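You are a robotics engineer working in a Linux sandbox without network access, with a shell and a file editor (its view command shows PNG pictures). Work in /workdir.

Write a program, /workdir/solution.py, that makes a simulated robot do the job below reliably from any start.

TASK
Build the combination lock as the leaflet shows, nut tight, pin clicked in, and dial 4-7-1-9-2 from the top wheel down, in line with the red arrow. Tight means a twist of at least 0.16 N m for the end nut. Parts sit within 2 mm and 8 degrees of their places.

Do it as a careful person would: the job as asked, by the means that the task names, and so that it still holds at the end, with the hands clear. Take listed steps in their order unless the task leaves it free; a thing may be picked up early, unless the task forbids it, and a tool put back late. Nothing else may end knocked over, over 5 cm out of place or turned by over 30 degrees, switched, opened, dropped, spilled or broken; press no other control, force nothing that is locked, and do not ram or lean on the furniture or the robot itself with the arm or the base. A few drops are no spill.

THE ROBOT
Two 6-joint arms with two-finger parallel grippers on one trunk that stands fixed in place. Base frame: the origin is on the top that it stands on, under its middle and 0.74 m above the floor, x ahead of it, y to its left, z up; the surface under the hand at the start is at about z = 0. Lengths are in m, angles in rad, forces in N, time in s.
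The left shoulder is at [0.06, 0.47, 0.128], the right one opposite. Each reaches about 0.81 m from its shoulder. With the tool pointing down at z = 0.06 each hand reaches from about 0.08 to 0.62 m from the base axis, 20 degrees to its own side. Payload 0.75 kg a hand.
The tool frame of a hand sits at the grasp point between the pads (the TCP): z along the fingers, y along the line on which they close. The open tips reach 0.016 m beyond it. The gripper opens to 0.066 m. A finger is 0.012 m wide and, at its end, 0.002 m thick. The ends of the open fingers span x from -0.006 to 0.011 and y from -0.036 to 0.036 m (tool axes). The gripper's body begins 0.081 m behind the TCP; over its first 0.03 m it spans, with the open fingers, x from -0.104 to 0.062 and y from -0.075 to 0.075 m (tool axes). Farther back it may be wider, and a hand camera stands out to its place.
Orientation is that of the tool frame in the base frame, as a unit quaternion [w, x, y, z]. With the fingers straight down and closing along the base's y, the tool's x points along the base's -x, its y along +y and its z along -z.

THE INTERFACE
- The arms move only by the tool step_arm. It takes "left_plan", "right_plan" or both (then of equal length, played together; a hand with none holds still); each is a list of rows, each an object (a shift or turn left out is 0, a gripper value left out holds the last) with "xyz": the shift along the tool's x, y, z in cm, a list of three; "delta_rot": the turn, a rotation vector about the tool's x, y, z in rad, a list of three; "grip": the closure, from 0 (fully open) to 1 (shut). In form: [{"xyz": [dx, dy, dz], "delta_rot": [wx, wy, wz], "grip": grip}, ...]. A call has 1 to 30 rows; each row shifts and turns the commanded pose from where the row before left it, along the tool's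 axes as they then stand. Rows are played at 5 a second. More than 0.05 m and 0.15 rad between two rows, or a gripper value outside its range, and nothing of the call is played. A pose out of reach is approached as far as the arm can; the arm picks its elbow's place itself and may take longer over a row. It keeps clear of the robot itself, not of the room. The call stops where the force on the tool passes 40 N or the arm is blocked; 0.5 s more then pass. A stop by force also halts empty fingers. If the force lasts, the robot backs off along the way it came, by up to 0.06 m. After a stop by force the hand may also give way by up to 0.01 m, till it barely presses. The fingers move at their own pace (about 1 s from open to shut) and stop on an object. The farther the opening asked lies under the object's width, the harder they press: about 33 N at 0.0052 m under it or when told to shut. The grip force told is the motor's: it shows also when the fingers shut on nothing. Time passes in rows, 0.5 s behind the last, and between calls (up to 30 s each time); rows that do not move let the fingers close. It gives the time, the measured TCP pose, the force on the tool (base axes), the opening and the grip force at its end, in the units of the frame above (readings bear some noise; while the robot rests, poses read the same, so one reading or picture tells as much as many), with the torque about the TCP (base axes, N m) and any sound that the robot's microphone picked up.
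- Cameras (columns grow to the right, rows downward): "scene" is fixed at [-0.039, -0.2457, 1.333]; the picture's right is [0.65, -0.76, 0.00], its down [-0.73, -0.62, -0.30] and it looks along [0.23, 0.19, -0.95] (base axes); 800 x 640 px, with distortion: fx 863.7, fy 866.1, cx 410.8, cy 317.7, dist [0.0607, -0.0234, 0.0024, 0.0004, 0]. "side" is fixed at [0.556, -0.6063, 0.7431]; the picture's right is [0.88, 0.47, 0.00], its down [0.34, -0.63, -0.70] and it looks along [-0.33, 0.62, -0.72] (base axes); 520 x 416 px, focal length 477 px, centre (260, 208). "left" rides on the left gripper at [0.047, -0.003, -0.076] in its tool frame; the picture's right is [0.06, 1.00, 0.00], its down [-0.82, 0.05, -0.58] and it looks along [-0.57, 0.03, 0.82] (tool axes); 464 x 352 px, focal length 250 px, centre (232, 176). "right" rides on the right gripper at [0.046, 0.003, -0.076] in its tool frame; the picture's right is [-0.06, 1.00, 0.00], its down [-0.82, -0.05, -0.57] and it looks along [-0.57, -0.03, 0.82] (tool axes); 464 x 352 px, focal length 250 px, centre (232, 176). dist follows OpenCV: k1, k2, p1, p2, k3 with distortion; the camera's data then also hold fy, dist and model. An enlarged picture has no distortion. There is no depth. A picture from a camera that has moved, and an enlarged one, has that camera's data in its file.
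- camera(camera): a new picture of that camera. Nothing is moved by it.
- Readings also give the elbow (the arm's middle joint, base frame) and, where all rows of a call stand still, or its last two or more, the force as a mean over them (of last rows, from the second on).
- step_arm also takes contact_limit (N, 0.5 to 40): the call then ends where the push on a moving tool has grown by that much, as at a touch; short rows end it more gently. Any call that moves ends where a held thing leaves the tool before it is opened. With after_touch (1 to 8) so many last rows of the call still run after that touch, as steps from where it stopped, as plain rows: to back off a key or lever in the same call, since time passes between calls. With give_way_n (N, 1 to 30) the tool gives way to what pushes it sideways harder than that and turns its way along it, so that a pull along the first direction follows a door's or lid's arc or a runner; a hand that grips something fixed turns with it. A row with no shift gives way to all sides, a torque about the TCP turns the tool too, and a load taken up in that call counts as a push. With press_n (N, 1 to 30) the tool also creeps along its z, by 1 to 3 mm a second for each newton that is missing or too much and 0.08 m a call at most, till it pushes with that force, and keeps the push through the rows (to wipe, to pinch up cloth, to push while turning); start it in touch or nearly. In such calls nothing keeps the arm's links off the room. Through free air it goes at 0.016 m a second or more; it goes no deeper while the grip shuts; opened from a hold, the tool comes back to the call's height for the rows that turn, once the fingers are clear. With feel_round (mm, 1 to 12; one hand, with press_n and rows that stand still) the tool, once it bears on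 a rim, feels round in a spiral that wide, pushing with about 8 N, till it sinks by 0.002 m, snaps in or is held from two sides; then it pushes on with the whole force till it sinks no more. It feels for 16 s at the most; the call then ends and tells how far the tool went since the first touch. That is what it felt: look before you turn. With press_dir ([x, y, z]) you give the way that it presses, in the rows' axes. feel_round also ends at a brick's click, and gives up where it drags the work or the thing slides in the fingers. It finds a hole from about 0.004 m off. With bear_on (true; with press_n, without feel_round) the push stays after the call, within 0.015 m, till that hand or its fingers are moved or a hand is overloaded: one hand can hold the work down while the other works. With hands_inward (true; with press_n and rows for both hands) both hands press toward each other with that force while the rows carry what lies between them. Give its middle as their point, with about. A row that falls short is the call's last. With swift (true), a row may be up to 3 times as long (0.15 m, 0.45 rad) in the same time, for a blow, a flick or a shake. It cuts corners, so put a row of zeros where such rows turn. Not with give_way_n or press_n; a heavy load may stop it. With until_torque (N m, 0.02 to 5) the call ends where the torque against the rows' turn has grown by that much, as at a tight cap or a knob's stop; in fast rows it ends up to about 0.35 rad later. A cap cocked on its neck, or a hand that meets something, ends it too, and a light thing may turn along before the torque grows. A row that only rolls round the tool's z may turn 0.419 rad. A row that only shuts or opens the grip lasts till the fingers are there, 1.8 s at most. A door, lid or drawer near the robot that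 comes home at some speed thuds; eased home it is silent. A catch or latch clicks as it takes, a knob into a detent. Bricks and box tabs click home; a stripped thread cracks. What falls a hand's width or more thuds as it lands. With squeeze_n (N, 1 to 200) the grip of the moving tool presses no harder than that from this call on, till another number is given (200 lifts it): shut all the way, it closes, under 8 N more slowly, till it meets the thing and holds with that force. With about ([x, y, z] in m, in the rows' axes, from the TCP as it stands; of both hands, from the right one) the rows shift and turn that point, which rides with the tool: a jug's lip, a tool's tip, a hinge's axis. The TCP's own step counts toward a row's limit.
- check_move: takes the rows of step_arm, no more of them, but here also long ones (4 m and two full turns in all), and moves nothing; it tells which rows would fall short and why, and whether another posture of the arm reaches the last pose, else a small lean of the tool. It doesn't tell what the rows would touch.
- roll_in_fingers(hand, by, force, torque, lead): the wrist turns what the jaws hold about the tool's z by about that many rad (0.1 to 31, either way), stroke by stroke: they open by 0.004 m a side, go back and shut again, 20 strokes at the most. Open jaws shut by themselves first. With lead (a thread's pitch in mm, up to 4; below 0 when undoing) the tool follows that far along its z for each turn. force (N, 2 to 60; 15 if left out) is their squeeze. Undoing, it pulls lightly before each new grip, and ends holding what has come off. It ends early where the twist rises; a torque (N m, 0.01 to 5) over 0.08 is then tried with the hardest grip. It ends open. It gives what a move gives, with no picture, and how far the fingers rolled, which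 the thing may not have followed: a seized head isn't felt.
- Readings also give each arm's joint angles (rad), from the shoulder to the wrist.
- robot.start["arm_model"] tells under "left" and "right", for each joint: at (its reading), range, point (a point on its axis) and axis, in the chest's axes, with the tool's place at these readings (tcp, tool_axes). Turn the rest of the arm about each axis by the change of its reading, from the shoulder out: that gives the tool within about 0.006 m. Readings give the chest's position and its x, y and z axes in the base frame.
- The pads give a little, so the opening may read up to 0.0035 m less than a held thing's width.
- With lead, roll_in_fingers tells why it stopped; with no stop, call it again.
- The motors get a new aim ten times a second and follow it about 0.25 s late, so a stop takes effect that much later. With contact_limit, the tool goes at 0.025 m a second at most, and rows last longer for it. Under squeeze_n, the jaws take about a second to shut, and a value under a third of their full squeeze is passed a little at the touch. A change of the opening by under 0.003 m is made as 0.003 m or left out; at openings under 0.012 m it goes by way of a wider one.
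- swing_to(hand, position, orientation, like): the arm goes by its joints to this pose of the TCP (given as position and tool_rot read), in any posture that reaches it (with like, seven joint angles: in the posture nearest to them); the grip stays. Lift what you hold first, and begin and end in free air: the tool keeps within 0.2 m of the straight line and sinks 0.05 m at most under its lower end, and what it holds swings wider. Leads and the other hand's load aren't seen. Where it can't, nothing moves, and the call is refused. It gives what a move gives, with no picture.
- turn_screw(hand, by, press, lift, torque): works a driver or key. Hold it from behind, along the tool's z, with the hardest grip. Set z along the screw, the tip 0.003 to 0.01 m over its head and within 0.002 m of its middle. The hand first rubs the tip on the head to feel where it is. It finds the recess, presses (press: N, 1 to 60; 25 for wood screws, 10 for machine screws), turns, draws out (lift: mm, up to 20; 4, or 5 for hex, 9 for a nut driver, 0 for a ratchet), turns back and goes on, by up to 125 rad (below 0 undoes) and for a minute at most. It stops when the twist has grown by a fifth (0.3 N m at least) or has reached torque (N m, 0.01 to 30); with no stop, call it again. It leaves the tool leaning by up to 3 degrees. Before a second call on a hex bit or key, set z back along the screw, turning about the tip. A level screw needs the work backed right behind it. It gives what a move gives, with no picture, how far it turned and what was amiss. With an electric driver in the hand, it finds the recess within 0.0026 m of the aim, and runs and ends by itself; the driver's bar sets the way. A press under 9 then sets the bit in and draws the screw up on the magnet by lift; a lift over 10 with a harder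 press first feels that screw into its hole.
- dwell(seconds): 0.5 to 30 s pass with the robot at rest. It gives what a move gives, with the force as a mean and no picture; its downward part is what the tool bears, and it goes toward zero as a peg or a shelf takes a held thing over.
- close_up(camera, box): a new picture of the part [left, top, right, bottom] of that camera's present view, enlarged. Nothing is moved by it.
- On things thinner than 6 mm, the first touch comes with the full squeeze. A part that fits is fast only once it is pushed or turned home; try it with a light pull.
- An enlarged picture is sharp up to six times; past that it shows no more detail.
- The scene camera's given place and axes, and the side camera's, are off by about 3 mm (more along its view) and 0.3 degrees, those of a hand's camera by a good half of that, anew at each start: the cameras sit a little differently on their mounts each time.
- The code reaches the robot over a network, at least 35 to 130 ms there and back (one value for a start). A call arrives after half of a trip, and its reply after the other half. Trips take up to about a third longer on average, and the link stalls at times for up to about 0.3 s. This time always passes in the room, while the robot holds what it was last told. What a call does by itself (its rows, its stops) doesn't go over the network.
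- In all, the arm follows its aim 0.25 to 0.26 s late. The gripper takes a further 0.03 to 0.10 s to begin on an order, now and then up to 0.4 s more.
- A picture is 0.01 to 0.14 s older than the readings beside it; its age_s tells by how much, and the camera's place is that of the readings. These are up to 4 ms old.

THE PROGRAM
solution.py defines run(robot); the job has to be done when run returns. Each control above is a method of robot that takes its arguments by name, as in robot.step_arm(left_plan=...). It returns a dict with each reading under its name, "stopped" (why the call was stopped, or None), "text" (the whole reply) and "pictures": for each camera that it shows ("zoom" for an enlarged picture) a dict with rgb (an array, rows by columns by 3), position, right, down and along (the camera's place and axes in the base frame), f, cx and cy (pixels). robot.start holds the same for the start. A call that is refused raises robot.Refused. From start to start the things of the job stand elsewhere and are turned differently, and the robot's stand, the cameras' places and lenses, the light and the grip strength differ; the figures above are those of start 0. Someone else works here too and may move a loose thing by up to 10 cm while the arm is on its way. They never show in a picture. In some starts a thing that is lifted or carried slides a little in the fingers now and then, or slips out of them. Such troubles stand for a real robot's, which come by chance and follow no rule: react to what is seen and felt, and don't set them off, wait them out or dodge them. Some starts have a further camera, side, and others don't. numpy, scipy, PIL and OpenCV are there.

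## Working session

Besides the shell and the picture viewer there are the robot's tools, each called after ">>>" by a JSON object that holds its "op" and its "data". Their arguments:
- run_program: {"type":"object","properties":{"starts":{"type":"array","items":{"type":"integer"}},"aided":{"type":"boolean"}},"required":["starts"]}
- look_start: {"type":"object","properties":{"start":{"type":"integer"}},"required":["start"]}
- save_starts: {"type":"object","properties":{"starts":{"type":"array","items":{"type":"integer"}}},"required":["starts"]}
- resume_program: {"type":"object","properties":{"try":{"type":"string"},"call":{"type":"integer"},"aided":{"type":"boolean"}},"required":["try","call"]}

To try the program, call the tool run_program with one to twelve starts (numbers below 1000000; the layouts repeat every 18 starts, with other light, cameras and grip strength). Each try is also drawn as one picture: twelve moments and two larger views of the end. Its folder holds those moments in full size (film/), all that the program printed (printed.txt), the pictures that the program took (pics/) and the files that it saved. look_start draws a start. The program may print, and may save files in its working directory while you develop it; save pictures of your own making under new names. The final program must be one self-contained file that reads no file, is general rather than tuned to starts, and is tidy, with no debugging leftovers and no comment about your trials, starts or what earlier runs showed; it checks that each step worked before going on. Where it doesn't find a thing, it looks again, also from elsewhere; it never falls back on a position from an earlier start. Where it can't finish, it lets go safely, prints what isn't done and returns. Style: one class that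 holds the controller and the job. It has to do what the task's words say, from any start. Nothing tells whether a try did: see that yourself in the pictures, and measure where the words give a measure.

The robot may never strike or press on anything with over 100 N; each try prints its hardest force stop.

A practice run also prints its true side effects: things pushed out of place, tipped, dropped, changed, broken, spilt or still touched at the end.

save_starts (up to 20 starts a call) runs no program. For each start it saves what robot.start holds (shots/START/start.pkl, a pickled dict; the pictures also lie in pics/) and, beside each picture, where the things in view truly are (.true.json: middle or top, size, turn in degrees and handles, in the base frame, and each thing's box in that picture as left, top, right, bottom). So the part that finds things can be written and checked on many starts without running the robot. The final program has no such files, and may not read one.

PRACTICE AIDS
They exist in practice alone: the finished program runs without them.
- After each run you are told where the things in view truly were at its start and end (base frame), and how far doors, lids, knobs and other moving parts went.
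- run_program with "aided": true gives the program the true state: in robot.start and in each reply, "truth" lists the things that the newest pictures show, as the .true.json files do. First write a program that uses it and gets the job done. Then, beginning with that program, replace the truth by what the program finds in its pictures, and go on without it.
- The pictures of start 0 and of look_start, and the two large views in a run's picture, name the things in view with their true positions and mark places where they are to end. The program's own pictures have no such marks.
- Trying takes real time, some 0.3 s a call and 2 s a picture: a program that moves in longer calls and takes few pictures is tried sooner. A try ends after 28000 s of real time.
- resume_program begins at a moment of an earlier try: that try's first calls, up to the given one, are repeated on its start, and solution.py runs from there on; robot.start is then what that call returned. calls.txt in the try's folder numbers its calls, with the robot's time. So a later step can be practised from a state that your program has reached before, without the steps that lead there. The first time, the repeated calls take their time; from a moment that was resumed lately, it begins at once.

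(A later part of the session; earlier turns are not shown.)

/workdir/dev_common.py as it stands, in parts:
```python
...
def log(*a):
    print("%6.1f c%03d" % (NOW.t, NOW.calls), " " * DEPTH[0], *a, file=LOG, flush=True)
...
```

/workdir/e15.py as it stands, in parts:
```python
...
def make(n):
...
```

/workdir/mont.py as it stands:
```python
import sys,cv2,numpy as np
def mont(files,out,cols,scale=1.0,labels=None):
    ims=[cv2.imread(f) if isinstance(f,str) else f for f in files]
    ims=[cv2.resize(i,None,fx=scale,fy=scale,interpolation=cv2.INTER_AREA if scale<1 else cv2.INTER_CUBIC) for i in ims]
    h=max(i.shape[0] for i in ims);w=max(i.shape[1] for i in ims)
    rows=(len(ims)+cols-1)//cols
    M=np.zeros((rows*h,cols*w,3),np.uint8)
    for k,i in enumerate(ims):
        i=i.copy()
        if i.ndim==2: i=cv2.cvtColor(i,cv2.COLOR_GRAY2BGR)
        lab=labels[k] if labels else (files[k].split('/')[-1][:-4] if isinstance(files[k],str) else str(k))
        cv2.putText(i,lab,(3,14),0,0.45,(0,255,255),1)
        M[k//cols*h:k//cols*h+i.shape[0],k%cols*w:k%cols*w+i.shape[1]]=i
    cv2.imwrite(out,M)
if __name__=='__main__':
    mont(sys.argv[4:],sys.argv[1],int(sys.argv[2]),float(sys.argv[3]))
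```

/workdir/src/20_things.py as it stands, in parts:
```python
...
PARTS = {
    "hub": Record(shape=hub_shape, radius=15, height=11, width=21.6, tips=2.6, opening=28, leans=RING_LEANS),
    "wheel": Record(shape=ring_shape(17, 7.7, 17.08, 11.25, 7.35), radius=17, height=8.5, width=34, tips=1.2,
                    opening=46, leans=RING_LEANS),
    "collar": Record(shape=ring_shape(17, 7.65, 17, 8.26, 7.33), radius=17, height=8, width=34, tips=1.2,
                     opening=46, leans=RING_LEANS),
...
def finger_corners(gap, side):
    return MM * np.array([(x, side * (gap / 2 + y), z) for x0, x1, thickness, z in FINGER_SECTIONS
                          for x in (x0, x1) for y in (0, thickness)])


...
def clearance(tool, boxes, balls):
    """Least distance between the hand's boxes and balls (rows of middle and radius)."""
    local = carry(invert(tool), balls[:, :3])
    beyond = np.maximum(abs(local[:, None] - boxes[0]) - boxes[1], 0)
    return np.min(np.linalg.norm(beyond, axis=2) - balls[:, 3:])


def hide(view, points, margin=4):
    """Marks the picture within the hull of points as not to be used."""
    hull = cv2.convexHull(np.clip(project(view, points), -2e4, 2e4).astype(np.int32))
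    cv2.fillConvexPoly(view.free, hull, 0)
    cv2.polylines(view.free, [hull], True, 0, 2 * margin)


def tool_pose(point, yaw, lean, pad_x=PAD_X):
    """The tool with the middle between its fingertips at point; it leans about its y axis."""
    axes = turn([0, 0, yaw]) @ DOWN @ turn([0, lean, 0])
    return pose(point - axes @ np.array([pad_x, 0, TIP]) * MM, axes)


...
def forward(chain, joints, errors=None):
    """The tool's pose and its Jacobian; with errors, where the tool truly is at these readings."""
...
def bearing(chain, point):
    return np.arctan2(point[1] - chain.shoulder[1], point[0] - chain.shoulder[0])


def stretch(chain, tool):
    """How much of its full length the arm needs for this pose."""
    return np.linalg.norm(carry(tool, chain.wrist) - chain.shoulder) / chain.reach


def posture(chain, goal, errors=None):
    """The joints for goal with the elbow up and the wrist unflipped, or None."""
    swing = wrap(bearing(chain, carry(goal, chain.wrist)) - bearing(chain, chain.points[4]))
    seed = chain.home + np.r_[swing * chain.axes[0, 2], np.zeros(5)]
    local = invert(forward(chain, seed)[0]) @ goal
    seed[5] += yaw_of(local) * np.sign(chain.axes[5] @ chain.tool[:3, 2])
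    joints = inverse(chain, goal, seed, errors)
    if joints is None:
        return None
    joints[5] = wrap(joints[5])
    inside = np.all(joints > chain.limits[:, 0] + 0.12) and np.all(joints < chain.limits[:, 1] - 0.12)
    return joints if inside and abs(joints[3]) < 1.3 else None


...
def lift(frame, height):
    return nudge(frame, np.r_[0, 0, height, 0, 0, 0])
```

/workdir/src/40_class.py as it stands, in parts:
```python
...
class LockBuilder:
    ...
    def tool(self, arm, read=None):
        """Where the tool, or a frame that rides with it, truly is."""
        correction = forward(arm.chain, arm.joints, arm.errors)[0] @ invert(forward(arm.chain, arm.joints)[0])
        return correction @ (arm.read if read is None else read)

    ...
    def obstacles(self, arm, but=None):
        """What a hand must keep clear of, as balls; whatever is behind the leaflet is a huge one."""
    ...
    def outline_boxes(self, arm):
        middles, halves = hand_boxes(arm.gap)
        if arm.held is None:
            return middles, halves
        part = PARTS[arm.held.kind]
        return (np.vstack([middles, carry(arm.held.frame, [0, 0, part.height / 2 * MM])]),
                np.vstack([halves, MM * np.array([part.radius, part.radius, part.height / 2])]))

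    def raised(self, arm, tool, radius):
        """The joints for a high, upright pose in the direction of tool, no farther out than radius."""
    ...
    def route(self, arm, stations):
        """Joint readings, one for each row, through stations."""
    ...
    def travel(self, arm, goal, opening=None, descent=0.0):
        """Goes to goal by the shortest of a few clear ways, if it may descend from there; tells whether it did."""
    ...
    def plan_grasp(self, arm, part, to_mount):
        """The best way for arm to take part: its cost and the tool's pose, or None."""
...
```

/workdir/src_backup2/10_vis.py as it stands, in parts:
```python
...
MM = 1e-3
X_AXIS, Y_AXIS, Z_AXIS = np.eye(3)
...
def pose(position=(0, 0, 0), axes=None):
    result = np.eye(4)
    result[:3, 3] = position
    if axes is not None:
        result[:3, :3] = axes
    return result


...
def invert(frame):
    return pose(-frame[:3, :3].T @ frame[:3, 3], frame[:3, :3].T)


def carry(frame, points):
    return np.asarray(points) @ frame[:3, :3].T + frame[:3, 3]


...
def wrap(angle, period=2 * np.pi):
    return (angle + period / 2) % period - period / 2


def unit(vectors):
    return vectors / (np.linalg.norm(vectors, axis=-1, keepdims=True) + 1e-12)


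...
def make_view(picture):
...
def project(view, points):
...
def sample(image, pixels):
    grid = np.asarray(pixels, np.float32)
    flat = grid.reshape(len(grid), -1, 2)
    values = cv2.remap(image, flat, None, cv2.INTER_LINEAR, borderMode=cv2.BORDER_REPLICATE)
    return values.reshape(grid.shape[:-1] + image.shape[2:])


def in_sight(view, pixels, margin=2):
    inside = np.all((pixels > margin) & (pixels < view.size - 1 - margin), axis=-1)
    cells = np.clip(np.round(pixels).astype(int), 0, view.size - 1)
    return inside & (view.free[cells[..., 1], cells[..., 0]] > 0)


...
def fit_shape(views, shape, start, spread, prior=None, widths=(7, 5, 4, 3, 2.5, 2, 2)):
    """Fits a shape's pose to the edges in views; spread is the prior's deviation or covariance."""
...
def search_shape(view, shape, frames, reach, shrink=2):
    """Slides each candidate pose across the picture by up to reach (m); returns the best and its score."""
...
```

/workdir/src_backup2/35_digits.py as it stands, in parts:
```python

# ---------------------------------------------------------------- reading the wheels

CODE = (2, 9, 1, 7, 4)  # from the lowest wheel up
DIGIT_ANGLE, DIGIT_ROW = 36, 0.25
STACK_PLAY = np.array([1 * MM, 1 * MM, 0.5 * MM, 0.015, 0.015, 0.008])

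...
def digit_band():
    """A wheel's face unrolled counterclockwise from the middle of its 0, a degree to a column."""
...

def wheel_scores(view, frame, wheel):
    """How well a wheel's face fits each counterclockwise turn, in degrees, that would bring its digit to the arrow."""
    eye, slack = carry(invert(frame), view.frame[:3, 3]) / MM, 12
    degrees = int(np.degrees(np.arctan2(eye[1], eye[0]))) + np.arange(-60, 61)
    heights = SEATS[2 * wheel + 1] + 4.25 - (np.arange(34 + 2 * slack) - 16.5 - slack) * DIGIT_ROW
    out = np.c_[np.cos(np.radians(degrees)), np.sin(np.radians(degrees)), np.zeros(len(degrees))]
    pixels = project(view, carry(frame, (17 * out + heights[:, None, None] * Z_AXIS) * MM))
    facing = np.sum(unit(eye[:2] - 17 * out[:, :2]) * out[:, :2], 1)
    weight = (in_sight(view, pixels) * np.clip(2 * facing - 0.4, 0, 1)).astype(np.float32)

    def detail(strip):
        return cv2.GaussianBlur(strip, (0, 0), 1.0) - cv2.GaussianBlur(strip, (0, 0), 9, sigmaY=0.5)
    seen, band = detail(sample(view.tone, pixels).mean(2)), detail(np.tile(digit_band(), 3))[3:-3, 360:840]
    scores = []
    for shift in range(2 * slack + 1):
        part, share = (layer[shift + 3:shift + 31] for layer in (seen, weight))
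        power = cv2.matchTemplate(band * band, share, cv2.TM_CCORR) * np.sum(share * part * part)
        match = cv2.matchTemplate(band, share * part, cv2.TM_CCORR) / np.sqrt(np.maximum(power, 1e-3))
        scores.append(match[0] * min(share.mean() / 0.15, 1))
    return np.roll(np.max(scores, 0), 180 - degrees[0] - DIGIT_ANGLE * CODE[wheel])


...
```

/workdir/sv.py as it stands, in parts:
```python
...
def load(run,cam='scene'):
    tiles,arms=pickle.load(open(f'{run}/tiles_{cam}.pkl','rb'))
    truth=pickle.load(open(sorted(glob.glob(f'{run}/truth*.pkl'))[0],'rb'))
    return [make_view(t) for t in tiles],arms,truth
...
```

```bash
cd /workdir && cat > e16.py <<'E'
from e15 import *
np.set_printoptions(precision=3,suppress=True,linewidth=200)
job=LockBuilder(Record(start=pickle.load(open('shots/50/start.pkl','rb'))))
arm=job.arms[0]
print(arm.chain.shoulder, arm.read[:3,3], arm.joints, arm.chain.limits)
d=bearing(arm.chain, arm.read[:3,3])
spot = arm.chain.shoulder[:2] + 0.2 * np.array([np.cos(d), np.sin(d)])
goal=tool_pose(np.r_[spot, 0.23], d, 0)
print(d, posture(arm.chain,goal,arm.errors), stretch(arm.chain,goal))
boxes, balls = job.outline_boxes(arm), job.obstacles(arm)
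print(clearance(job.tool(arm),boxes,balls), clearance(goal,boxes,balls))
for n in list(range(18))+[38,50]:
    s=pickle.load(open(f'shots/{n}/start.pkl','rb')); job=LockBuilder(Record(start=s)); out=[]
    for arm in job.arms:
        d=bearing(arm.chain, arm.read[:3,3]); spot = arm.chain.shoulder[:2] + 0.2 * np.array([np.cos(d), np.sin(d)])
        q=posture(arm.chain,tool_pose(np.r_[spot, 0.23], d, 0),arm.errors)
        out+=[arm.chain.shoulder, q]
    print(n,*out)
E
python3 e16.py
```

```text
[0.06  0.47  0.128] [0.288 0.029 0.268] [1.094 0.782 0.194 0.    2.194 1.087] [[-3.054  3.054]
 [-1.815  1.222]
 [ 0.035  3.107]
 [-3.054  3.054]
 [-1.833  2.199]
 [-3.054  3.054]]
-1.0943520118808705 None 0.6208162424674903
0.2060480009071794 0.2263146181244099
0 [0.06  0.47  0.128] [ 0.922 -0.517  1.998  0.     1.662 -0.001] [ 0.06  -0.47   0.128] [ 0.861 -0.518  1.998  0.     1.662 -0.001]
1 [0.06  0.47  0.128] [ 0.87  -0.518  1.998  0.     1.662 -0.001] [ 0.06  -0.47   0.128] [ 0.906 -0.517  1.998 -0.     1.662 -0.001]
2 [0.06  0.47  0.128] [ 0.879 -0.517  1.998  0.     1.662 -0.001] [ 0.06  -0.47   0.128] [ 0.932 -0.517  1.998  0.     1.662 -0.001]
3 [0.06  0.47  0.128] [ 1.1   -0.518  1.998 -0.     1.662 -0.001] [ 0.06  -0.47   0.128] [ 0.623 -0.518  1.998  0.     1.662 -0.001]
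4 [0.06  0.47  0.128] [ 1.107 -0.517  1.998 -0.     1.662 -0.001] [ 0.06  -0.47   0.128] [ 0.302 -0.518  1.998 -0.     1.662 -0.001]
5 [0.06  0.47  0.128] [ 0.7   -0.518  1.998 -0.     1.662 -0.001] [ 0.06  -0.47   0.128] [ 0.959 -0.518  1.999  0.     1.661 -0.001]
6 [0.06  0.47  0.128] [ 0.929 -0.517  1.997  0.     1.662 -0.001] [ 0.06  -0.47   0.128] [ 0.875 -0.518  1.998  0.     1.662 -0.001]
7 [0.06  0.47  0.128] [ 0.895 -0.518  1.998  0.     1.662 -0.001] [ 0.06  -0.47   0.128] [ 0.868 -0.518  1.998 -0.     1.662 -0.001]
8 [0.06  0.47  0.128] [-0.001 -0.518  1.997 -0.     1.663 -0.001] [ 0.06  -0.47   0.128] [ 0.49  -0.517  1.997  0.     1.663 -0.001]
9 [0.06  0.47  0.128] [ 1.07  -0.517  1.998 -0.     1.662 -0.001] [ 0.06  -0.47   0.128] [ 0.88  -0.518  1.998 -0.     1.662 -0.001]
10 [0.06  0.47  0.128] [ 1.045 -0.518  1.998 -0.     1.662 -0.001] [ 0.06  -0.47   0.128] [ 0.891 -0.517  1.998  0.     1.661 -0.001]
11 [0.06  0.47  0.128] [ 0.914 -0.517  1.998 -0.     1.662 -0.001] [ 0.06  -0.47   0.128] [ 0.891 -0.518  1.998  0.     1.662 -0.001]
12 [0.06  0.47  0.128] [-0.005 -0.517  1.998 -0.     1.662 -0.001] [ 0.06  -0.47   0.128] [ 0.616 -0.517  1.998  0.     1.662 -0.001]
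13 [0.06  0.47  0.128] [ 0.959 -0.518  1.998 -0.     1.662 -0.001] [ 0.06  -0.47   0.128] [ 0.883 -0.518  1.998  0.     1.662 -0.001]
14 [0.06  0.47  0.128] [ 1.106 -0.517  1.998  0.     1.662 -0.001] [ 0.06  -0.47   0.128] [ 0.509 -0.518  1.998 -0.     1.662 -0.001]
15 [0.06  0.47  0.128] [ 0.853 -0.518  1.999  0.     1.662 -0.   ] [ 0.06  -0.47   0.128] [ 0.954 -0.518  1.999  0.     1.662 -0.001]
16 [0.06  0.47  0.128] [ 0.873 -0.518  1.998  0.     1.662 -0.001] [ 0.06  -0.47   0.128] [ 0.89  -0.518  1.998 -0.     1.662 -0.001]
17 [0.06  0.47  0.128] [ 0.657 -0.518  1.998 -0.     1.662 -0.001] [ 0.06  -0.47   0.128] [ 1.103 -0.518  1.998  0.     1.662 -0.001]
38 [0.06  0.47  0.128] [ 0.889 -0.517  1.998 -0.     1.662 -0.001] [ 0.06  -0.47   0.128] [ 0.932 -0.518  1.998 -0.     1.662 -0.001]
50 [0.06  0.47  0.128] None [ 0.06  -0.47   0.128] [ 0.386 -0.517  1.998  0.     1.662 -0.001]
```

```bash
cd /workdir && python3 - <<'E'
import re
p='src/20_things.py'; s=open(p).read()
s=s.replace("""    seed = chain.home + np.r_[swing * chain.axes[0, 2], np.zeros(5)]
""","""    seed = np.r_[chain.home[0] + swing * chain.axes[0, 2], 0, 1.3, 0, 1.7, 0]
""")
open(p,'w').write(s)
E
cat > e17.py <<'E'
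from e15 import *
np.set_printoptions(precision=3,suppress=True,linewidth=200)
job=make(38); arm=job.arms[1]
part=min(job.loose,key=lambda p:np.linalg.norm(p.frame[:2,3]-[.1,.065])); print(part.kind,part.frame[:3,3])
plan=job.plan_grasp(arm,part,True); here=lift(plan.tool,0.035)
arm.joints=posture(arm.chain,here); arm.read=arm.aim=here; arm.gap=36
job.drive=lambda *a:True
print(arm.joints, np.arctan2(-here[0, 1], here[1, 1]))
for loose in (job.loose,[]):
    job.loose=loose
    d=-0.45; spot = arm.chain.shoulder[:2] + 0.2 * np.array([np.cos(d), np.sin(d)]); goal=tool_pose(np.r_[spot, 0.23], d, 0)
    print(job.travel(arm,goal))
    boxes, balls = job.outline_boxes(arm), job.obstacles(arm)
    print(clearance(here,boxes,balls))
    over = [posture(arm.chain, lift(frame, 0.04), arm.errors) if stretch(arm.chain, lift(frame, 0.04)) < 0.975 else None for frame in (here, goal)]
    for way in [[], over] + [[over[0], job.raised(arm, here, radius), job.raised(arm, goal, radius), over[1]] for radius in (0.48, 0.38, 0.28)]:
        path = job.route(arm, [s for s in way if s is not None] + [posture(arm.chain,goal)])
        print([s is not None for s in way], np.array([clearance(forward(arm.chain,j)[0],boxes,balls) for j in path])[:14]*1e3)
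E
python3 e17.py; python3 e16.py | head -3;  python3 e16.py | tail -2
```

```text
hub [0.106 0.062 0.   ]
[ 1.485  0.719  1.059 -0.     1.365 -0.086] 1.5707963267948966
True
0.023863424398922615
[] [ 26.4     1.485  -6.121  -9.     14.891  49.488  84.151 101.269  93.844  87.638  84.571  85.811  80.921  73.289]
[True, True] [ 24.254  23.862  36.345  10.029  -1.959  10.201  34.688  68.164 101.405 123.736 115.892 109.985 106.687  92.817]
[True, True, True, True] [ 24.254  23.862  17.34   11.382   7.508   6.33    5.207  40.554  75.304 101.808 110.677 127.655 151.165 170.788]
[True, True, True, True] [ 24.254  23.862  11.871   6.758   4.935   2.997   1.45   14.631  36.886  60.613  93.016 127.736 127.499 122.382]
[True, True, True, True] [ 24.254  23.862  11.104   6.481   4.494   2.377   4.569  24.555  45.446  45.729  56.841  75.674 104.305 130.232]
True
0.023863424398922615
[] [ 26.4     1.485  -6.121  -9.     14.891  49.488  84.151 101.269  93.844  87.638  84.571  85.811  80.921  73.289]
[True, True] [ 24.254  23.862  36.345  10.029  -1.959  10.201  34.688  68.164 101.405 123.736 115.892 109.985 106.687  92.817]
[True, True, True, True] [ 24.254  23.862  17.34   11.382   7.508   6.33    5.207  40.554  75.304 101.808 110.677 127.655 151.165 174.396]
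[True, True, True, True] [ 24.254  23.862  11.871   6.758   4.935   2.997   1.45   14.631  36.886  60.613  93.016 127.736 162.773 165.107]
[True, True, True, True] [ 24.254  23.862  11.104   6.481   4.494   2.377   4.569  24.555  45.446  45.729  56.841  75.674 104.305 137.259]
[0.06  0.47  0.128] [0.288 0.029 0.268] [1.094 0.782 0.194 0.    2.194 1.087] [[-3.054  3.054]
 [-1.815  1.222]
 [ 0.035  3.107]
38 [0.06  0.47  0.128] [ 0.889 -0.517  1.998 -0.     1.662 -0.001] [ 0.06  -0.47   0.128] [ 0.932 -0.518  1.998 -0.     1.662 -0.001]
50 [0.06  0.47  0.128] [ 1.094 -0.517  1.998  0.     1.662 -0.001] [ 0.06  -0.47   0.128] [ 0.386 -0.517  1.998  0.     1.662 -0.001]
```

```bash
cd /workdir && for s in 44 47 51; do grep -A22 "pick \(left\|right\) wheel" runs/022_start$s/log.txt | grep "sight_part\|sight_held" | awk -v s=$s '{for(i=1;i<=NF;i++) if($i ~ /^d[0-9]+$/) printf "runs/022_start%s/%s_*.jpg\n", s, $i}' | head -4; done > v/list.txt; python3 mont.py v/m.jpg 4 0.55 $(cat v/list.txt | xargs -I{} sh -c 'ls {}'); ls runs/022_start44/pics | sed -n '30,40p'; cat runs/022_start44/pics/$(ls runs/022_start44/pics | grep json | sed -n 40p); sed -n 1,140p src/10_vis.py
```

```text
020_zoom.png
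021_zoom.json
021_zoom.png
022_zoom.json
022_zoom.png
023_zoom.json
023_zoom.png
024_zoom.json
024_zoom.png
025_zoom.json
025_zoom.png
{"position": [0.2462, -0.169, 0.2168], "right": [-0.805, 0.5933, 0.0059], "down": [0.4984, 0.6707, 0.5494], "along": [0.322, 0.4452, -0.8356], "f": 423.6, "cx": 237.1, "cy": 298.0, "age_s": 0.033}import cv2
import numpy as np
from types import SimpleNamespace as Record
from scipy.spatial.transform import Rotation

MM = 1e-3
X_AXIS, Y_AXIS, Z_AXIS = np.eye(3)


# ---------------------------------------------------------------- poses (4 x 4 matrices)

def turn(vector):
    return cv2.Rodrigues(np.asarray(vector, float))[0]


def turn_vector(matrix):
    return Rotation.from_matrix(matrix).as_rotvec()


def pose(position=(0, 0, 0), axes=None):
    result = np.eye(4)
    result[:3, 3] = position
    if axes is not None:
        result[:3, :3] = axes
    return result


def upright(position, yaw=0.0):
    return pose(position, turn([0, 0, yaw]))


def invert(frame):
    return pose(-frame[:3, :3].T @ frame[:3, 3], frame[:3, :3].T)


def carry(frame, points):
    return np.asarray(points) @ frame[:3, :3].T + frame[:3, 3]


def nudge(frame, step):
    """Shifts a frame and turns it about its own origin, both along the parent's axes."""
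    return pose(frame[:3, 3] + step[:3], turn(step[3:]) @ frame[:3, :3])


def offset(goal, frame):
    """The nudge that takes frame to goal."""
    return np.r_[goal[:3, 3] - frame[:3, 3], turn_vector(goal[:3, :3] @ frame[:3, :3].T)]


def yaw_of(frame):
    return np.arctan2(frame[1, 0] - frame[0, 1], frame[0, 0] + frame[1, 1])


def wrap(angle, period=2 * np.pi):
    return (angle + period / 2) % period - period / 2


def unit(vectors):
    return vectors / (np.linalg.norm(vectors, axis=-1, keepdims=True) + 1e-12)


# ---------------------------------------------------------------- pictures

def make_view(picture):
    axes = np.array([picture["right"], picture["down"], picture["along"]], float).T
    rgb = np.asarray(picture["rgb"])
    return Record(rgb=rgb, frame=pose(picture["position"], Rotation.from_matrix(axes).as_matrix()),
                  focal=np.array([picture["f"], picture.get("fy", picture["f"])], float),
                  centre=np.array([picture["cx"], picture["cy"]], float) - 0.5,
                  dist=picture.get("dist"), size=np.array(rgb.shape[1::-1]),
                  tone=cv2.GaussianBlur(np.sqrt(rgb.astype(np.float32) + 4), (0, 0), 0.8),
                  free=np.ones(rgb.shape[:2], np.uint8))


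def project(view, points):
    local = (np.asarray(points) - view.frame[:3, 3]) @ view.frame[:3, :3]
    xy = local[..., :2] / np.maximum(local[..., 2:], 1e-3)
    if view.dist is not None:
        k1, k2, p1, p2, k3 = view.dist
        x, y = xy[..., 0], xy[..., 1]
        rr = np.minimum(x * x + y * y, 1.0)
        gain = 1 + rr * (k1 + rr * (k2 + rr * k3))
        xy = np.stack([x * gain + 2 * p1 * x * y + p2 * (rr + 2 * x * x),
                       y * gain + p1 * (rr + 2 * y * y) + 2 * p2 * x * y], -1)
    return xy * view.focal + view.centre


def sample(image, pixels):
    grid = np.asarray(pixels, np.float32)
    flat = grid.reshape(len(grid), -1, 2)
    values = cv2.remap(image, flat, None, cv2.INTER_LINEAR, borderMode=cv2.BORDER_REPLICATE)
    return values.reshape(grid.shape[:-1] + image.shape[2:])


def in_sight(view, pixels, margin=2):
    inside = np.all((pixels > margin) & (pixels < view.size - 1 - margin), axis=-1)
    cells = np.clip(np.round(pixels).astype(int), 0, view.size - 1)
    return inside & (view.free[cells[..., 1], cells[..., 0]] > 0)


# ---------------------------------------------------------------- edge models
# A shape has curves (rows of point and tangent) and solids that hide them; sizes are given in mm.

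def circle(radius, z, count=48, start=0.0, end=2 * np.pi):
    angle = start + (np.arange(count) + 0.5) * (end - start) / count
    c, s, zero = np.cos(angle), np.sin(angle), np.zeros(count)
    return np.c_[radius * c * MM, radius * s * MM, zero + z * MM, -s, c, zero]


def line(a, b, count=10):
    a, b = np.array(a, float), np.array(b, float)
    share = (np.arange(count)[:, None] + 0.5) / count
    return np.c_[(a + (b - a) * share) * MM, np.tile(unit(b - a), (count, 1))]


def rectangle(half_x, half_y, z, count=10):
    corners = [(half_x, half_y, z), (-half_x, half_y, z), (-half_x, -half_y, z), (half_x, -half_y, z)]
    return np.vstack([line(corners[i - 1], corners[i], count) for i in range(4)])


def double_d(radius, half_flat, z, count=14):
    """Outline of a round with flats that face +x and -x."""
    y, angle = np.sqrt(radius ** 2 - half_flat ** 2) - 0.7, np.arccos(half_flat / radius) + 0.1
    return np.vstack([line((half_flat, -y, z), (half_flat, y, z), count),
                      line((-half_flat, -y, z), (-half_flat, y, z), count),
                      circle(radius, z, count, angle, np.pi - angle),
                      circle(radius, z, count, -angle, angle - np.pi)])


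def flanks(eye, radius, z0, z1, count=6):
    """The two outline edges of an upright cylinder seen from eye."""
    bearing, distance = np.arctan2(eye[1], eye[0]), np.hypot(eye[0], eye[1]) / MM
    if distance < 1.3 * radius:
        return np.zeros((0, 6))
    half = np.arccos(radius / distance)
    spots = [(radius * np.cos(a), radius * np.sin(a)) for a in (bearing - half, bearing + half)]
    return np.vstack([line((*xy, z0), (*xy, z1), count) for xy in spots])


def tube(inner, outer, z0, z1):
```

View /workdir/v/m.jpg

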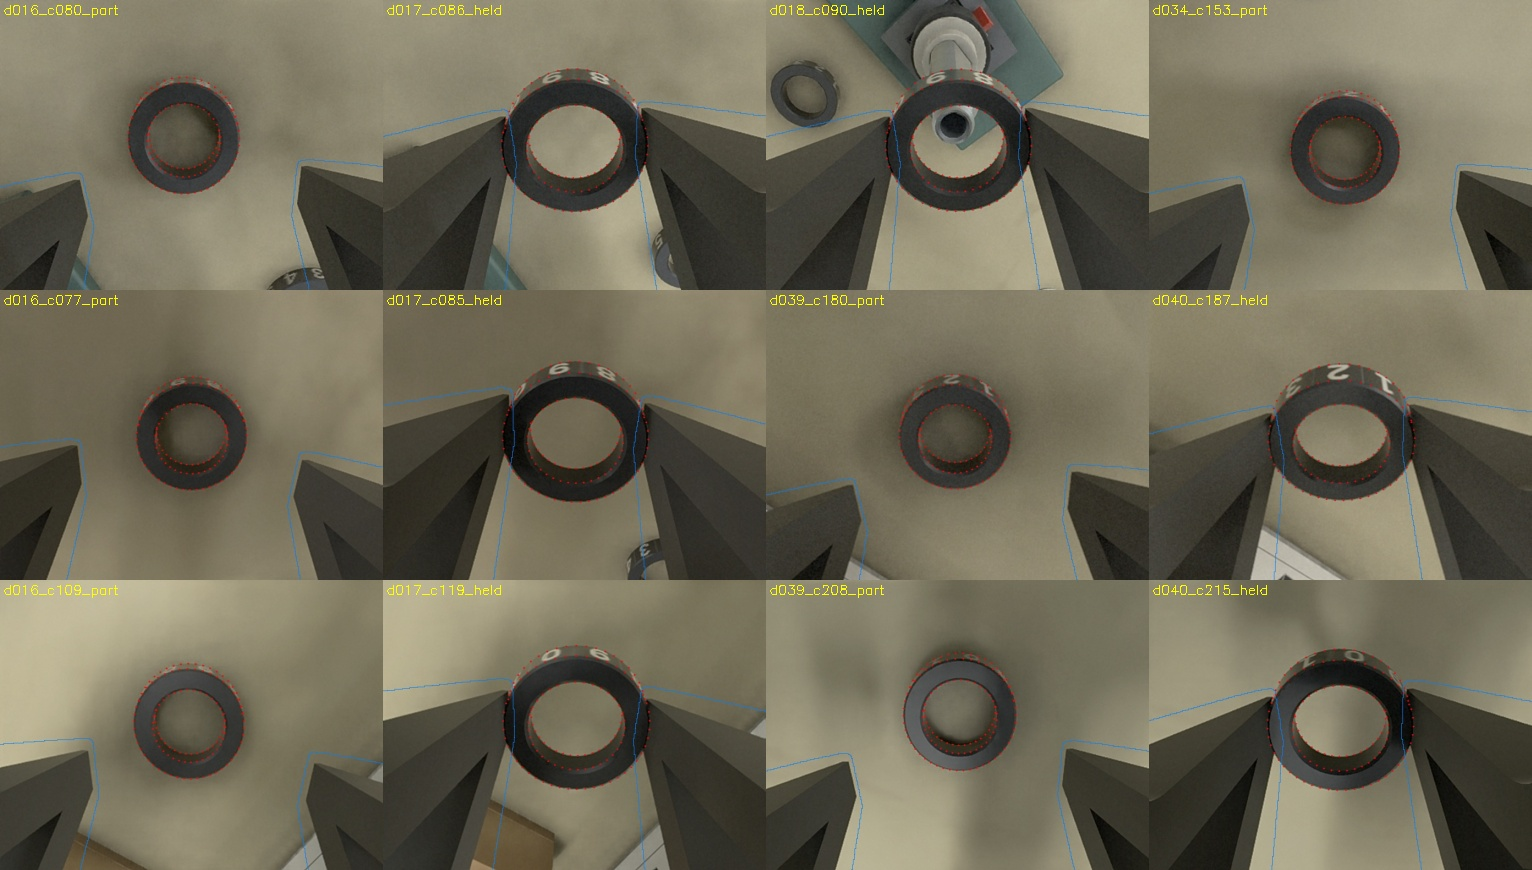

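```bash
cd /workdir && for s in 37 42 44 45 47 48 51 52 53; do echo "== $s"; awk '/DONE 10/{f=1} /DONE 12/{f=0} f' runs/022_start$s/log.txt | grep -v "steer\|settle\|lower\|travel\|sight_lock\|sight_held\|surround\|roll_room\|grip ->\|park\|hover" | python3 -c "
import sys,re
out=[]
for l in sys.stdin:
    t=l.split()
    if 'roll ->' in l:
        m=re.search(r'roll -> (\S+) (\S+) twist \S+ torque (\S+)',l); out.append(('%s' % m[3][:-1]) if abs(float(m[2]))<0.025 else ('[%s%s]'%(m[2],'' if m[1]=='True' else '!')))
    elif re.search('run_nut (left|right)|tighten|screw_on ->|press_home|push_in|retake|empty|sight_mounted ->',l): out.append('\n  '+' '.join(t[:1]+t[2:6]))
    elif '!!' in l and 'heard' in l: out.append(l[l.find('heard'):].strip()[:50])
print(' '.join(out))
"; done 2>&1 | cut -c1-230 | head -150
```

```text
== 37
[2.67] 
  481.2 run_nut left 20.7862 0.3000 [-5.02] [5.00] [-5.00] [5.00] [-5.00] [5.00] [-5.01] [5.00] [-5.00] [0.79] 
  539.0 run_nut left 4.5000 0.0250 [-0.79] [4.50!] 
  577.6 sight_mounted -> 104.4887 sup 
  577.6 tighten left [-0.42] 0.08 0.12 0.06 0.10 0.14 0.06 0.11 0.08 0.13 0.31 0.34 
  597.8 tighten -> True 
  597.8 screw_on -> True 
  597.8 sight_mounted -> 104.2342 sup 
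  609.5 push_in left 
  625.2 press_home left 118.0000 heard': 'snap'} 
  642.8 press_home -> True 
  645.1 push_in -> True 
  645.1 sight_mounted -> 66.9176 sup
== 42
[2.31] 
  682.9 run_nut right 21.1569 0.3000 [-5.02] [5.00] [-5.01] [5.00] [-5.01] [5.00] [-5.01] [5.00] [-5.00] [1.16] 
  744.1 run_nut right 4.5000 0.0250 [-1.16] [4.50!] 
  789.8 sight_mounted -> 104.5376 sup 
  789.8 tighten right [-0.40] 0.09 0.12 0.07 0.05 0.11 0.08 0.10 0.21 0.20 0.34 0.36 
  811.1 tighten -> True 
  811.1 screw_on -> True 
  811.1 sight_mounted -> 104.2170 sup 
  821.4 push_in right 
  838.0 press_home right 118.0000 heard': 'snap'} 
  857.3 press_home -> True 
  859.8 push_in -> True 
  859.8 sight_mounted -> 67.6791 sup
== 44
[2.37] 
  537.3 run_nut right 21.0979 0.3000 [-5.02] [5.00] [-5.01] [5.00] [-5.01] [5.00] [-5.01] [5.00] [-5.00] [1.10] 
  596.6 run_nut right 4.5000 0.0250 [-1.10] [4.50!] 
  634.1 sight_mounted -> 104.3590 sup 
  634.1 tighten right [-0.41] 0.09 0.13 0.10 0.09 0.13 0.10 0.11 0.08 0.16 0.35 0.33 
  654.5 tighten -> True 
  654.5 screw_on -> True 
  654.5 sight_mounted -> 104.3012 sup 
  664.8 push_in right 
  692.0 press_home right 118.0000 heard': 'snap'} 
  707.8 press_home -> True 
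  710.3 push_in -> True 
  710.3 sight_mounted -> 66.5531 sup
== 45
[2.80] 
  510.6 run_nut left 20.6676 0.3000 [-5.02] [5.00] [-5.01] [5.00] [-5.00] [5.00] [-5.00] [5.00] [-5.00] [0.67] 
  564.3 run_nut left 4.5000 0.0250 [-0.67] [4.50!] 
  600.6 sight_mounted -> 104.0767 sup 
  600.6 tighten left [-0.54] 0.13 0.07 0.07 0.07 0.02 0.08 0.11 0.11 0.25 0.24 0.20 0.19 0.20 0.15 0.23 0.20 0.26 0.26 0.26 0.32 0.33 
  624.6 tighten -> True 
  624.6 screw_on -> True 
  624.6 sight_mounted -> 104.0331 sup 
  641.6 push_in right 
  656.8 press_home right 118.0000 
  680.6 press_home -> False 0.14 
  698.6 press_home right 44.0000 heard': 'snap'} 
  713.3 press_home -> True 
  714.5 push_in -> True 
  714.5 sight_mounted -> 66.7534 sup
== 47
[2.70] 
  515.4 run_nut left 20.7657 0.3000 [-5.01] [5.00] [-5.01] [5.00] [-5.00] [5.00] [-5.00] [5.00] [-5.02] [0.77] 
  571.2 run_nut left 4.5000 0.0250 [-0.77] [4.50!] 
  605.7 sight_mounted -> 104.2088 sup 
  605.7 tighten left [-0.60] 0.09 0.06 0.11 0.08 0.09 0.09 0.10 0.23 0.29 0.34 0.41 
  622.3 tighten -> True 
  622.3 screw_on -> True 
  622.3 sight_mounted -> 104.2486 sup 
  640.5 push_in right 
  654.0 press_home right 118.0000 heard': 'snap'} 
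  677.8 press_home -> True 
  680.1 push_in -> True 
  680.1 sight_mounted -> 65.5861 sup
== 48
[2.20] 
  474.9 run_nut right 21.2668 0.3000 [-5.02] [5.00] [-5.01] [5.00] [-5.00] [5.00] [-5.01] [5.00] [-5.00] [1.27] 
  529.1 run_nut right 4.5000 0.0250 [-1.27] [4.50!] 
  570.9 sight_mounted -> 104.1898 sup 
  570.9 tighten right [-0.41] 0.03 0.11 0.10 0.10 0.09 0.11 0.09 0.17 0.13 0.33 0.36 
  591.1 tighten -> True 
  591.1 screw_on -> True 
  591.1 sight_mounted -> 104.2856 sup 
  602.1 push_in right 
  620.3 press_home right 118.0000 heard': 'snap'} 
  632.2 press_home -> True 
  634.6 push_in -> True 
  634.6 sight_mounted -> 67.5204 sup
== 51
[2.72] 
  562.8 run_nut left 20.7491 0.3000 [-5.02] [5.00] [-5.00] [5.00] [-4.99] [5.00] [-5.00] [5.00] [-5.00] [0.75] 
  624.5 run_nut left 4.5000 0.0250 [-0.76] [4.50!] 
  654.8 sight_mounted -> 104.1983 sup 
  654.8 tighten left [0.06] 0.10 0.07 0.09 0.13 0.11 0.08 0.06 0.26 0.31 0.31 0.25 0.24 0.24 0.21 0.17 0.22 0.19 0.31 0.27 0.31 0.39 
  677.9 tighten -> True 
  677.9 screw_on -> True 
  677.9 sight_mounted -> 104.1638 sup 
  697.6 push_in right 
  711.2 press_home right 118.0000 heard': 'snap'} 
  730.6 press_home -> True 
  733.0 push_in -> True 
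  733.0 sight_mounted -> 66.6571 sup
== 52
[2.38] 
  707.5 run_nut right 21.0883 0.3000 [-5.02] [5.00] [-5.03] [5.00] [-5.02] [5.00] [-5.00] [5.00] [-5.00] [1.09] 
  770.8 run_nut right 4.5000 0.0250 [-1.11] [4.50!] 
  809.4 sight_mounted -> 104.4024 sup 
  809.4 tighten right [-0.41] 0.11 0.06 0.13 0.15 0.08 0.12 0.10 0.14 0.19 0.35 0.36 
  829.5 tighten -> True 
  829.5 screw_on -> True 
  829.5 sight_mounted -> 104.1133 sup 
  839.4 push_in right 
  859.9 press_home right 118.0000 heard': 'snap'} 
  871.3 press_home -> True 
  874.5 push_in -> True 
  874.5 sight_mounted -> 66.9266 sup
== 53
[2.74] 
  560.9 run_nut left 20.7221 0.3000 [-5.01] [5.00] [-5.00] [5.00] [-5.00] [5.00] [-5.00] [5.00] [-5.00] [0.72] 
  621.0 run_nut left 4.5000 0.0250 [-0.72] [4.50!] 
  659.9 sight_mounted -> 104.5088 sup 
  659.9 tighten left [-1.04] 0.11 0.11 0.14 0.13 0.12 0.12 0.10 0.13 0.23 0.38 0.35 
  677.3 tighten -> True 
  677.3 screw_on -> True 
  677.3 sight_mounted -> 104.2741 sup 
  687.4 push_in left 
  702.5 press_home left 118.0000 heard': 'snap'} 
  723.1 press_home -> True 
  725.5 push_in -> True 
  725.5 sight_mounted -> 66.8134 sup
```

```bash
cd /workdir && sed -n 1,3p runs/022_start44/calls.txt | cut -c1-200; sed -n 76,92p runs/022_start44/calls.txt | cut -c1-160; ls runs/022_start44/pics | grep png | sed 's/[0-9]*_//' | sort | uniq -c; grep -c "close_up" runs/022_start44/calls.txt; sed -n 140,260p src/10_vis.py; cat src/30_survey.py | sed -n 130,180p
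```

```text
1 0.2 s check_move
2 2.1 s step_arm
3 2.2 s check_move
76 74.1 s step_arm
77 74.2 s close_up
78 75.3 s check_move
79 78.2 s step_arm
80 78.3 s close_up
81 79.4 s step_arm
82 80.7 s step_arm
83 81.8 s step_arm
84 83.0 s step_arm
85 84.5 s step_arm
86 84.6 s close_up
87 84.9 s check_move
88 87.7 s step_arm
89 87.8 s close_up
90 88.0 s close_up
91 88.9 s step_arm
92 90.0 s step_arm
      1 left.png
      1 right.png
      2 scene.png
      1 side.png
    184 zoom.png
184
def tube(inner, outer, z0, z1):
    def holds(x, y, z):
        rr = x * x + y * y
        return (rr >= inner ** 2) & (rr < outer ** 2) & (z > z0) & (z < z1)
    return holds


def block(half_x, half_y, z0, z1):
    return lambda x, y, z: (abs(x) < half_x) & (abs(y) < half_y) & (z > z0) & (z < z1)


RAY_STEPS = np.r_[np.geomspace(0.5, 12, 14), np.arange(15, 125, 4)]


def unhidden(curves, solids, eye):
    rays = curves[:, None, :3] / MM + unit(eye - curves[:, :3])[:, None] * RAY_STEPS[:, None]
    hidden = np.zeros(len(curves), bool)
    for solid in solids:
        hidden |= solid(rays[..., 0], rays[..., 1], rays[..., 2]).any(1)
    return ~hidden


def outline(view, shape, frame):
    """A shape's visible edge points: where they lie on it, their pixels and their normals."""
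    eye = carry(invert(frame), view.frame[:3, 3])
    curves, solids = shape(eye)
    curves = curves[unhidden(curves, solids, eye)]
    pixels = project(view, carry(frame, curves[:, :3]))
    along = unit(project(view, carry(frame, curves[:, :3] + 1e-4 * curves[:, 3:])) - pixels)
    return curves[:, :3], pixels, along[:, ::-1] * [1, -1]


def find_edges(view, pixels, normals, width):
    """The nearest strong edge along each normal: its offset in pixels and its strength."""
    steps = np.arange(-width - 1, width + 1.01, 0.5)
    grid = (pixels[:, None, None] + normals[:, None, None] * steps[:, None, None]
            + (normals[:, ::-1] * [1, -1])[:, None, None] * np.array([-1.5, 0, 1.5])[:, None])
    profile = sample(view.tone, grid).mean(2)
    slope = np.linalg.norm(profile[:, 2:] - profile[:, :-2], axis=2)
    before, here, after = slope[:, :-2], slope[:, 1:-1], slope[:, 2:]
    peaks = np.where((here >= before) & (here > after), here, 0)
    best = np.argmax(np.sqrt(peaks) * np.exp(-0.5 * (steps[2:-2] / width) ** 2), 1)
    rows = np.arange(len(pixels))
    a, b, c = before[rows, best], here[rows, best], after[rows, best]
    shift = np.clip(0.5 * (a - c) / np.minimum(a - 2 * b + c, -1e-6), -0.5, 0.5)
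    return steps[2:-2][best] + 0.5 * shift, peaks[rows, best]


def pixel_jacobian(view, points, origin, normals):
    """Change of each edge's offset, in pixels, with a nudge about origin."""
    local = (points - view.frame[:3, 3]) @ view.frame[:3, :3]
    scaled = normals * view.focal / local[:, 2:]
    pull = np.c_[scaled, -np.sum(scaled * local[:, :2], 1) / local[:, 2]] @ view.frame[:3, :3].T
    return np.c_[pull, np.cross(points - origin, pull)]


def fit_shape(views, shape, start, spread, prior=None, widths=(7, 5, 4, 3, 2.5, 2, 2)):
    """Fits a shape's pose to the edges in views; spread is the prior's deviation or covariance."""
    prior = start if prior is None else prior
    spread = np.asarray(spread, float)
    stiffness = np.diag(spread ** -2) if spread.ndim == 1 else np.linalg.inv(spread)
    frame = start
    for width in widths:
        rows, misses, weights = [np.zeros((0, 6))], [[]], [[]]
        for view in views:
            points, pixels, normals = outline(view, shape, frame)
            seen = in_sight(view, pixels)
            if seen.any():
                miss, strength = find_edges(view, pixels[seen], normals[seen], width)
                rows.append(pixel_jacobian(view, carry(frame, points[seen]), frame[:3, 3], normals[seen]))
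                misses.append(miss)
                weights.append(np.clip((strength - 0.1) / 0.3, 0, 1))
        rows, misses, weights = np.vstack(rows), np.concatenate(misses), np.concatenate(weights)
        step, pull = np.zeros(6), offset(prior, frame)
        for _ in range(4):
            trust = weights / (1 + ((misses - rows @ step) / (0.3 * width)) ** 2) ** 2
            information = rows.T @ (rows * trust[:, None]) + stiffness
            step = np.linalg.solve(information, rows.T @ (trust * misses) + stiffness @ pull)
        frame = nudge(frame, step)
    agree = weights * (abs(misses - rows @ step) < 1.2)
    return Record(frame=frame, covariance=np.linalg.inv(information), count=len(misses),
                  support=agree.sum() / max(len(misses), 20))


def edge_field(view, shrink):
    """Edge strength across each of twelve directions, in a picture made smaller by shrink."""
    small = cv2.resize(view.tone, None, fx=1 / shrink, fy=1 / shrink, interpolation=cv2.INTER_AREA)
    free = cv2.resize(view.free, small.shape[1::-1], interpolation=cv2.INTER_NEAREST)
    gx, gy = (cv2.Sobel(small, cv2.CV_32F, *order, scale=1 / 8) for order in ((1, 0), (0, 1)))
    xx, xy, yy = (gx * gx).sum(2), (gx * gy).sum(2), (gy * gy).sum(2)
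    strength = np.sqrt(xx + yy)
    direction = np.arctan2(2 * xy, xx - yy)
    level = strength ** 2 / (strength ** 2 + 0.25 ** 2) * free
    return [cv2.GaussianBlur(level * (np.exp(5 * (np.cos(direction - np.pi * k / 6) - 1)) - 0.18),
                             (0, 0), 0.8).astype(np.float32) for k in range(12)]


def search_shape(view, shape, frames, reach, shrink=2):
    """Slides each candidate pose across the picture by up to reach (m); returns the best and its score."""
    field = edge_field(view, shrink)
    depth = carry(invert(view.frame), frames[0][:3, 3])[2]
    span = int(np.clip(reach / depth * view.focal[0] / shrink, 2, 120))
    padded = [np.pad(layer, 2 * span + 1) for layer in field]
    best_score, best = -1.0, frames[0]
    for frame in frames:
        _, pixels, normals = outline(view, shape, frame)
        cells = np.round((pixels + 0.5) / shrink - 0.5).astype(int) + span + 1
        layers = np.round(np.arctan2(normals[:, 1], normals[:, 0]) / (np.pi / 12)).astype(int) % 12
        usable = np.all((cells >= 0) & (cells < np.array(padded[0].shape[::-1]) - 2 * span), 1)
        total = np.zeros((2 * span + 1,) * 2, np.float32)
        for (x, y), layer in zip(cells[usable], layers[usable]):
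            total += padded[layer][y:y + 2 * span + 1, x:x + 2 * span + 1]
        y, x = np.unravel_index(total.argmax(), total.shape)
        score = total[y, x] / max(len(cells), 1)
        if score > best_score:
            local = carry(invert(view.frame), frame[:3, 3])
            shift = np.r_[(np.array([x, y]) - span) * shrink / view.focal * local[2], 0]
            swing = view.frame[:3, :3] @ np.cross(unit(local), unit(local + shift))
            best_score, best = score, nudge(frame, np.r_[view.frame[:3, :3] @ shift, swing])
    return best, best_score
    return best_fit(fits, 0.5)


def find_rings(views, wanted, clear):
    """The rings on the table, as many of each kind as wanted lists, at places that are clear."""
    found = []
    for view, spot in likely_spots(views, 8 * MM, 25, 0.2):
        foot = spot * [1, 1, 0]
        around = tint_at(view, pose(foot), circle(27, 0))
        if not clear(foot) or not 0.45 < around[1] < 1.8 or abs(np.log(around[2] / around[0])) > 0.17:
            continue
        fits = []
        for kind, radius in (("hub", 12.8), ("wheel", 14), ("collar", 12.5), ("nut", 10)):
            yaws = np.arange(12) * np.pi / 12 if kind == "hub" else [0]
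            fit = fit_flat(view, PARTS[kind].shape, foot, yaws, 0.04, 0.009)
            if has_colour(kind, *tint_at(view, fit.frame, circle(radius, 1.5 if kind == "hub" else 8))):
                fits.append(Record(kind=kind, frame=fit.frame, support=fit.support, surveyed=True))
        found += sorted(fits, key=lambda fit: fit.support)[-1:]
    parts = []
    for part in sorted(found, key=lambda part: -part.support):
        if (part.support > 0.6 and sum(other.kind == part.kind for other in parts) < wanted.count(part.kind)
                and all(np.linalg.norm(part.frame[:3, 3] - other.frame[:3, 3]) > 0.022 for other in parts)):
            parts.append(part)
    return parts


def find_mounted(view, lock, count):
    """The height (mm) at which the next part sits or hangs on the spindle, or None."""
    kind, seat, fits = STACK[count], SEATS[count], []
    around = project(view, carry(lock, circle(72, 0)[:, :3]))
    seen = in_sight(view, around)
    view.table = np.median(sample(view.tone, around[None])[0][seen | ~seen.any()], 0)
    face = {"hub": circle(13.3, 1.5), "wheel": circle(14, 8), "collar": circle(13, 8), "nut": circle(11, 10),
            "pin": circle(3, 75)}[kind]
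    for height in np.arange(seat, SPINDLE_TOP + 1, 4):
        shape = PARTS[kind].shape if kind == "pin" else threaded(PARTS[kind].shape, height)
        play = 0.7 * MM if height == seat else 2 * MM
        fit = fit_shape([view], shape, lock @ upright([0, 0, height * MM]), [play, play, 2 * MM, 0.02, 0.02, 0.3],
                        widths=(5, 4, 3, 2, 2))
        shown = unhidden(face, shape(Z_AXIS)[1], carry(invert(fit.frame), view.frame[:3, 3]))
        colours = tint(view, sample(view.tone, project(view, carry(fit.frame, face[:, :3]))[None])[0])
        fit.frame = invert(lock) @ fit.frame
        fit.support *= np.sum(has_colour(kind, *colours) & shown) > 0.7 * shown.sum()
        fit.support += 0.1 * (abs(fit.frame[2, 3] / MM - seat) < SEATED)
        fits.append(fit)
    frame = best_fit(fits, 0.6)
    return None if frame is None else frame[2, 3] / MM
```

```bash
cd /workdir && cp -r src src_backup3 && python3 - <<'E'
p='src/35_digits.py'; s=open(p).read()
s=s.replace('''CODE = (2, 9, 1, 7, 4)  # from the lowest wheel up
DIGIT_ANGLE, DIGIT_ROW = 36, 0.25
''','''# A wheel's x axis points at its 0.

CODE = (2, 9, 1, 7, 4)  # from the lowest wheel up
DIGIT_ANGLE, DIGIT_ROW = 36, 0.25
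DIALLED = np.radians(180 - DIGIT_ANGLE * np.array(CODE))
# A wheel runs freely on its hub round every twelfth of a turn and binds in between.
FREE_RUNNING = DIALLED - wrap(DIALLED, np.pi / 6)
''').replace("reading the wheels\n\n# A wheel","reading the wheels\n# A wheel")
a=s.index('def wheel_scores'); 
s=s[:a]+'''def wheel_scores(view, frame):
    """How well the face of a wheel at frame fits each turn, in degrees, about that frame's axis."""
    eye, slack = carry(invert(frame), view.frame[:3, 3]) / MM, 12
    degrees = int(np.degrees(np.arctan2(eye[1], eye[0]))) + np.arange(-60, 61)
    heights = 4.25 - (np.arange(34 + 2 * slack) - 16.5 - slack) * DIGIT_ROW
    out = np.c_[np.cos(np.radians(degrees)), np.sin(np.radians(degrees)), np.zeros(len(degrees))]
    pixels = project(view, carry(frame, (17 * out + heights[:, None, None] * Z_AXIS) * MM))
    facing = np.sum(unit(eye[:2] - 17 * out[:, :2]) * out[:, :2], 1)
    weight = (in_sight(view, pixels) * np.clip(2 * facing - 0.4, 0, 1)).astype(np.float32)

    def detail(strip):
        return cv2.GaussianBlur(strip, (0, 0), 1.0) - cv2.GaussianBlur(strip, (0, 0), 9, sigmaY=0.5)
    seen, band = detail(sample(view.tone, pixels).mean(2)), detail(np.tile(digit_band(), 3))[3:-3, 360:840]
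    scores = []
    for shift in range(2 * slack + 1):
        part, share = (layer[shift + 3:shift + 31] for layer in (seen, weight))
        power = cv2.matchTemplate(band * band, share, cv2.TM_CCORR) * np.sum(share * part * part)
        match = cv2.matchTemplate(band, share * part, cv2.TM_CCORR) / np.sqrt(np.maximum(power, 1e-3))
        scores.append(match[0] * min(share.mean() / 0.15, 1))
    return np.max(scores, 0)[(degrees[0] - np.arange(360)) % 360]


def best_turn(scores):
    """The turn that the scores of some views speak for, or None where they leave doubt."""
    total = np.sum(scores, 0)
    best = np.argmax(total)
    rival = total[abs(wrap(np.arange(360) - best, 360)) > 18].max()
    return wrap(np.radians(best)) if total[best] - rival > 0.1 and total[best] > 0.55 * len(scores) else None
'''
open(p,'w').write(s)
E
cat > e18.py <<'E'
import glob,re,json,pickle,sys
exec(''.join(open(f).read() for f in sorted(glob.glob('/workdir/src/*.py'))))
np.set_printoptions(precision=2,suppress=True,linewidth=200)
S=pickle.load(open('shots/0/start.pkl','rb')); J=LockBuilder(Record(start=S)); MOUNT={a.name:a.mount for a in J.arms}
def cases(run):
    calls=[l.split() for l in open(run+'/calls.txt')]; pics=sorted(glob.glob(run+'/pics/*.png'))[4:]
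    idx=[int(c[0]) for c in calls if c[3] in('close_up','camera')]; pic=dict(zip(idx,pics))
    cur=[];arm=None;angle=None
    for l in open(run+'/log.txt'):
        m=re.search(r' pick (left|right) (\w+) True',l)
        if m: cur=[]; arm=m[1]; kind=m[2]; angle=None
        if arm is None or kind!='wheel': continue
        m=re.search(r'c(\d+) +sight_held -> True.* held \[(.*?)\] gap (\S+) axis \[(.*?)\] yaw (\S+)',l)
        if m: cur.append((pic[int(m[1])],np.array(m[2].split(),float),float(m[3]),np.radians(np.array(m[4].split(),float)),np.radians(float(m[5]))))
        m=re.search(r'pass_rim (left|right) (\S+)',l)
        if m: angle=float(m[2])
        m=re.search(r'sight_mounted -> .*TRUE.*wheel@\d+/(\S+)$',l.strip())
        if m and angle is not None:
            for c in cur: yield (arm,wrap(float(m[1])-90-np.degrees(angle),360))+c
            arm=None
def views():
  for run in sorted(glob.glob('runs/022_start*')):
    for arm,true,pic,p,gap,ax,yaw in cases(run):
        d=json.load(open(pic[:-3]+'json')); d['rgb']=cv2.imread(pic)[...,::-1]; v=make_view(d); v.frame=MOUNT[arm]
        z=np.r_[ax,-np.sqrt(1-ax@ax)]; x=np.r_[np.cos(yaw),np.sin(yaw),0]; x[2]=-x@z/z[2]; x=unit(x)
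        for side in (1,-1): hide(v,finger_corners(gap,side))
        f=pose(p*MM,np.c_[x,np.cross(z,x),z]); sh=PARTS['wheel'].shape
        f,_=search_shape(v,sh,[f],0.006); fit=fit_shape([v],sh,f,[.004]*3+[.02,.02,.02])
        yield run,true,pic,v,fit,ax
if __name__=='__main__':
  D=list(views()); pickle.dump(D,open('v/held.pkl','wb'))
  for run,true,pic,v,fit,ax in D:
    s=wheel_scores(v,fit.frame); b=s.argmax(); r=s[abs(wrap(np.arange(360)-b,360))>18].max()
    print(run[-2:],pic[-12:-9],'sup %.2f lean %.0f err %.0f score %.2f margin %.2f'%(fit.support,np.degrees(ax[0]),wrap(b-true,360),s[b],s[b]-r))
E
python3 e18.py > v/o.txt; wc -l v/o.txt; awk '{print $8}' v/o.txt | sort -n | uniq -c | tr '\n' ';'; sort -k12 -n v/o.txt | head -30
```

```text
0 v/o.txtTraceback (most recent call last):
  File "/workdir/e18.py", line 31, in <module>
    D=list(views()); pickle.dump(D,open('v/held.pkl','wb'))
  File "/workdir/e18.py", line 23, in views
    for arm,true,pic,p,gap,ax,yaw in cases(run):
                                     ~~~~~^^^^^
  File "/workdir/e18.py", line 6, in cases
    calls=[l.split() for l in open(run+'/calls.txt')]; pics=sorted(glob.glob(run+'/pics/*.png'))[4:]
                              ~~~~^^^^^^^^^^^^^^^^^^
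FileNotFoundError: [Errno 2] No such file or directory: 'runs/022_start50/calls.txt'
```

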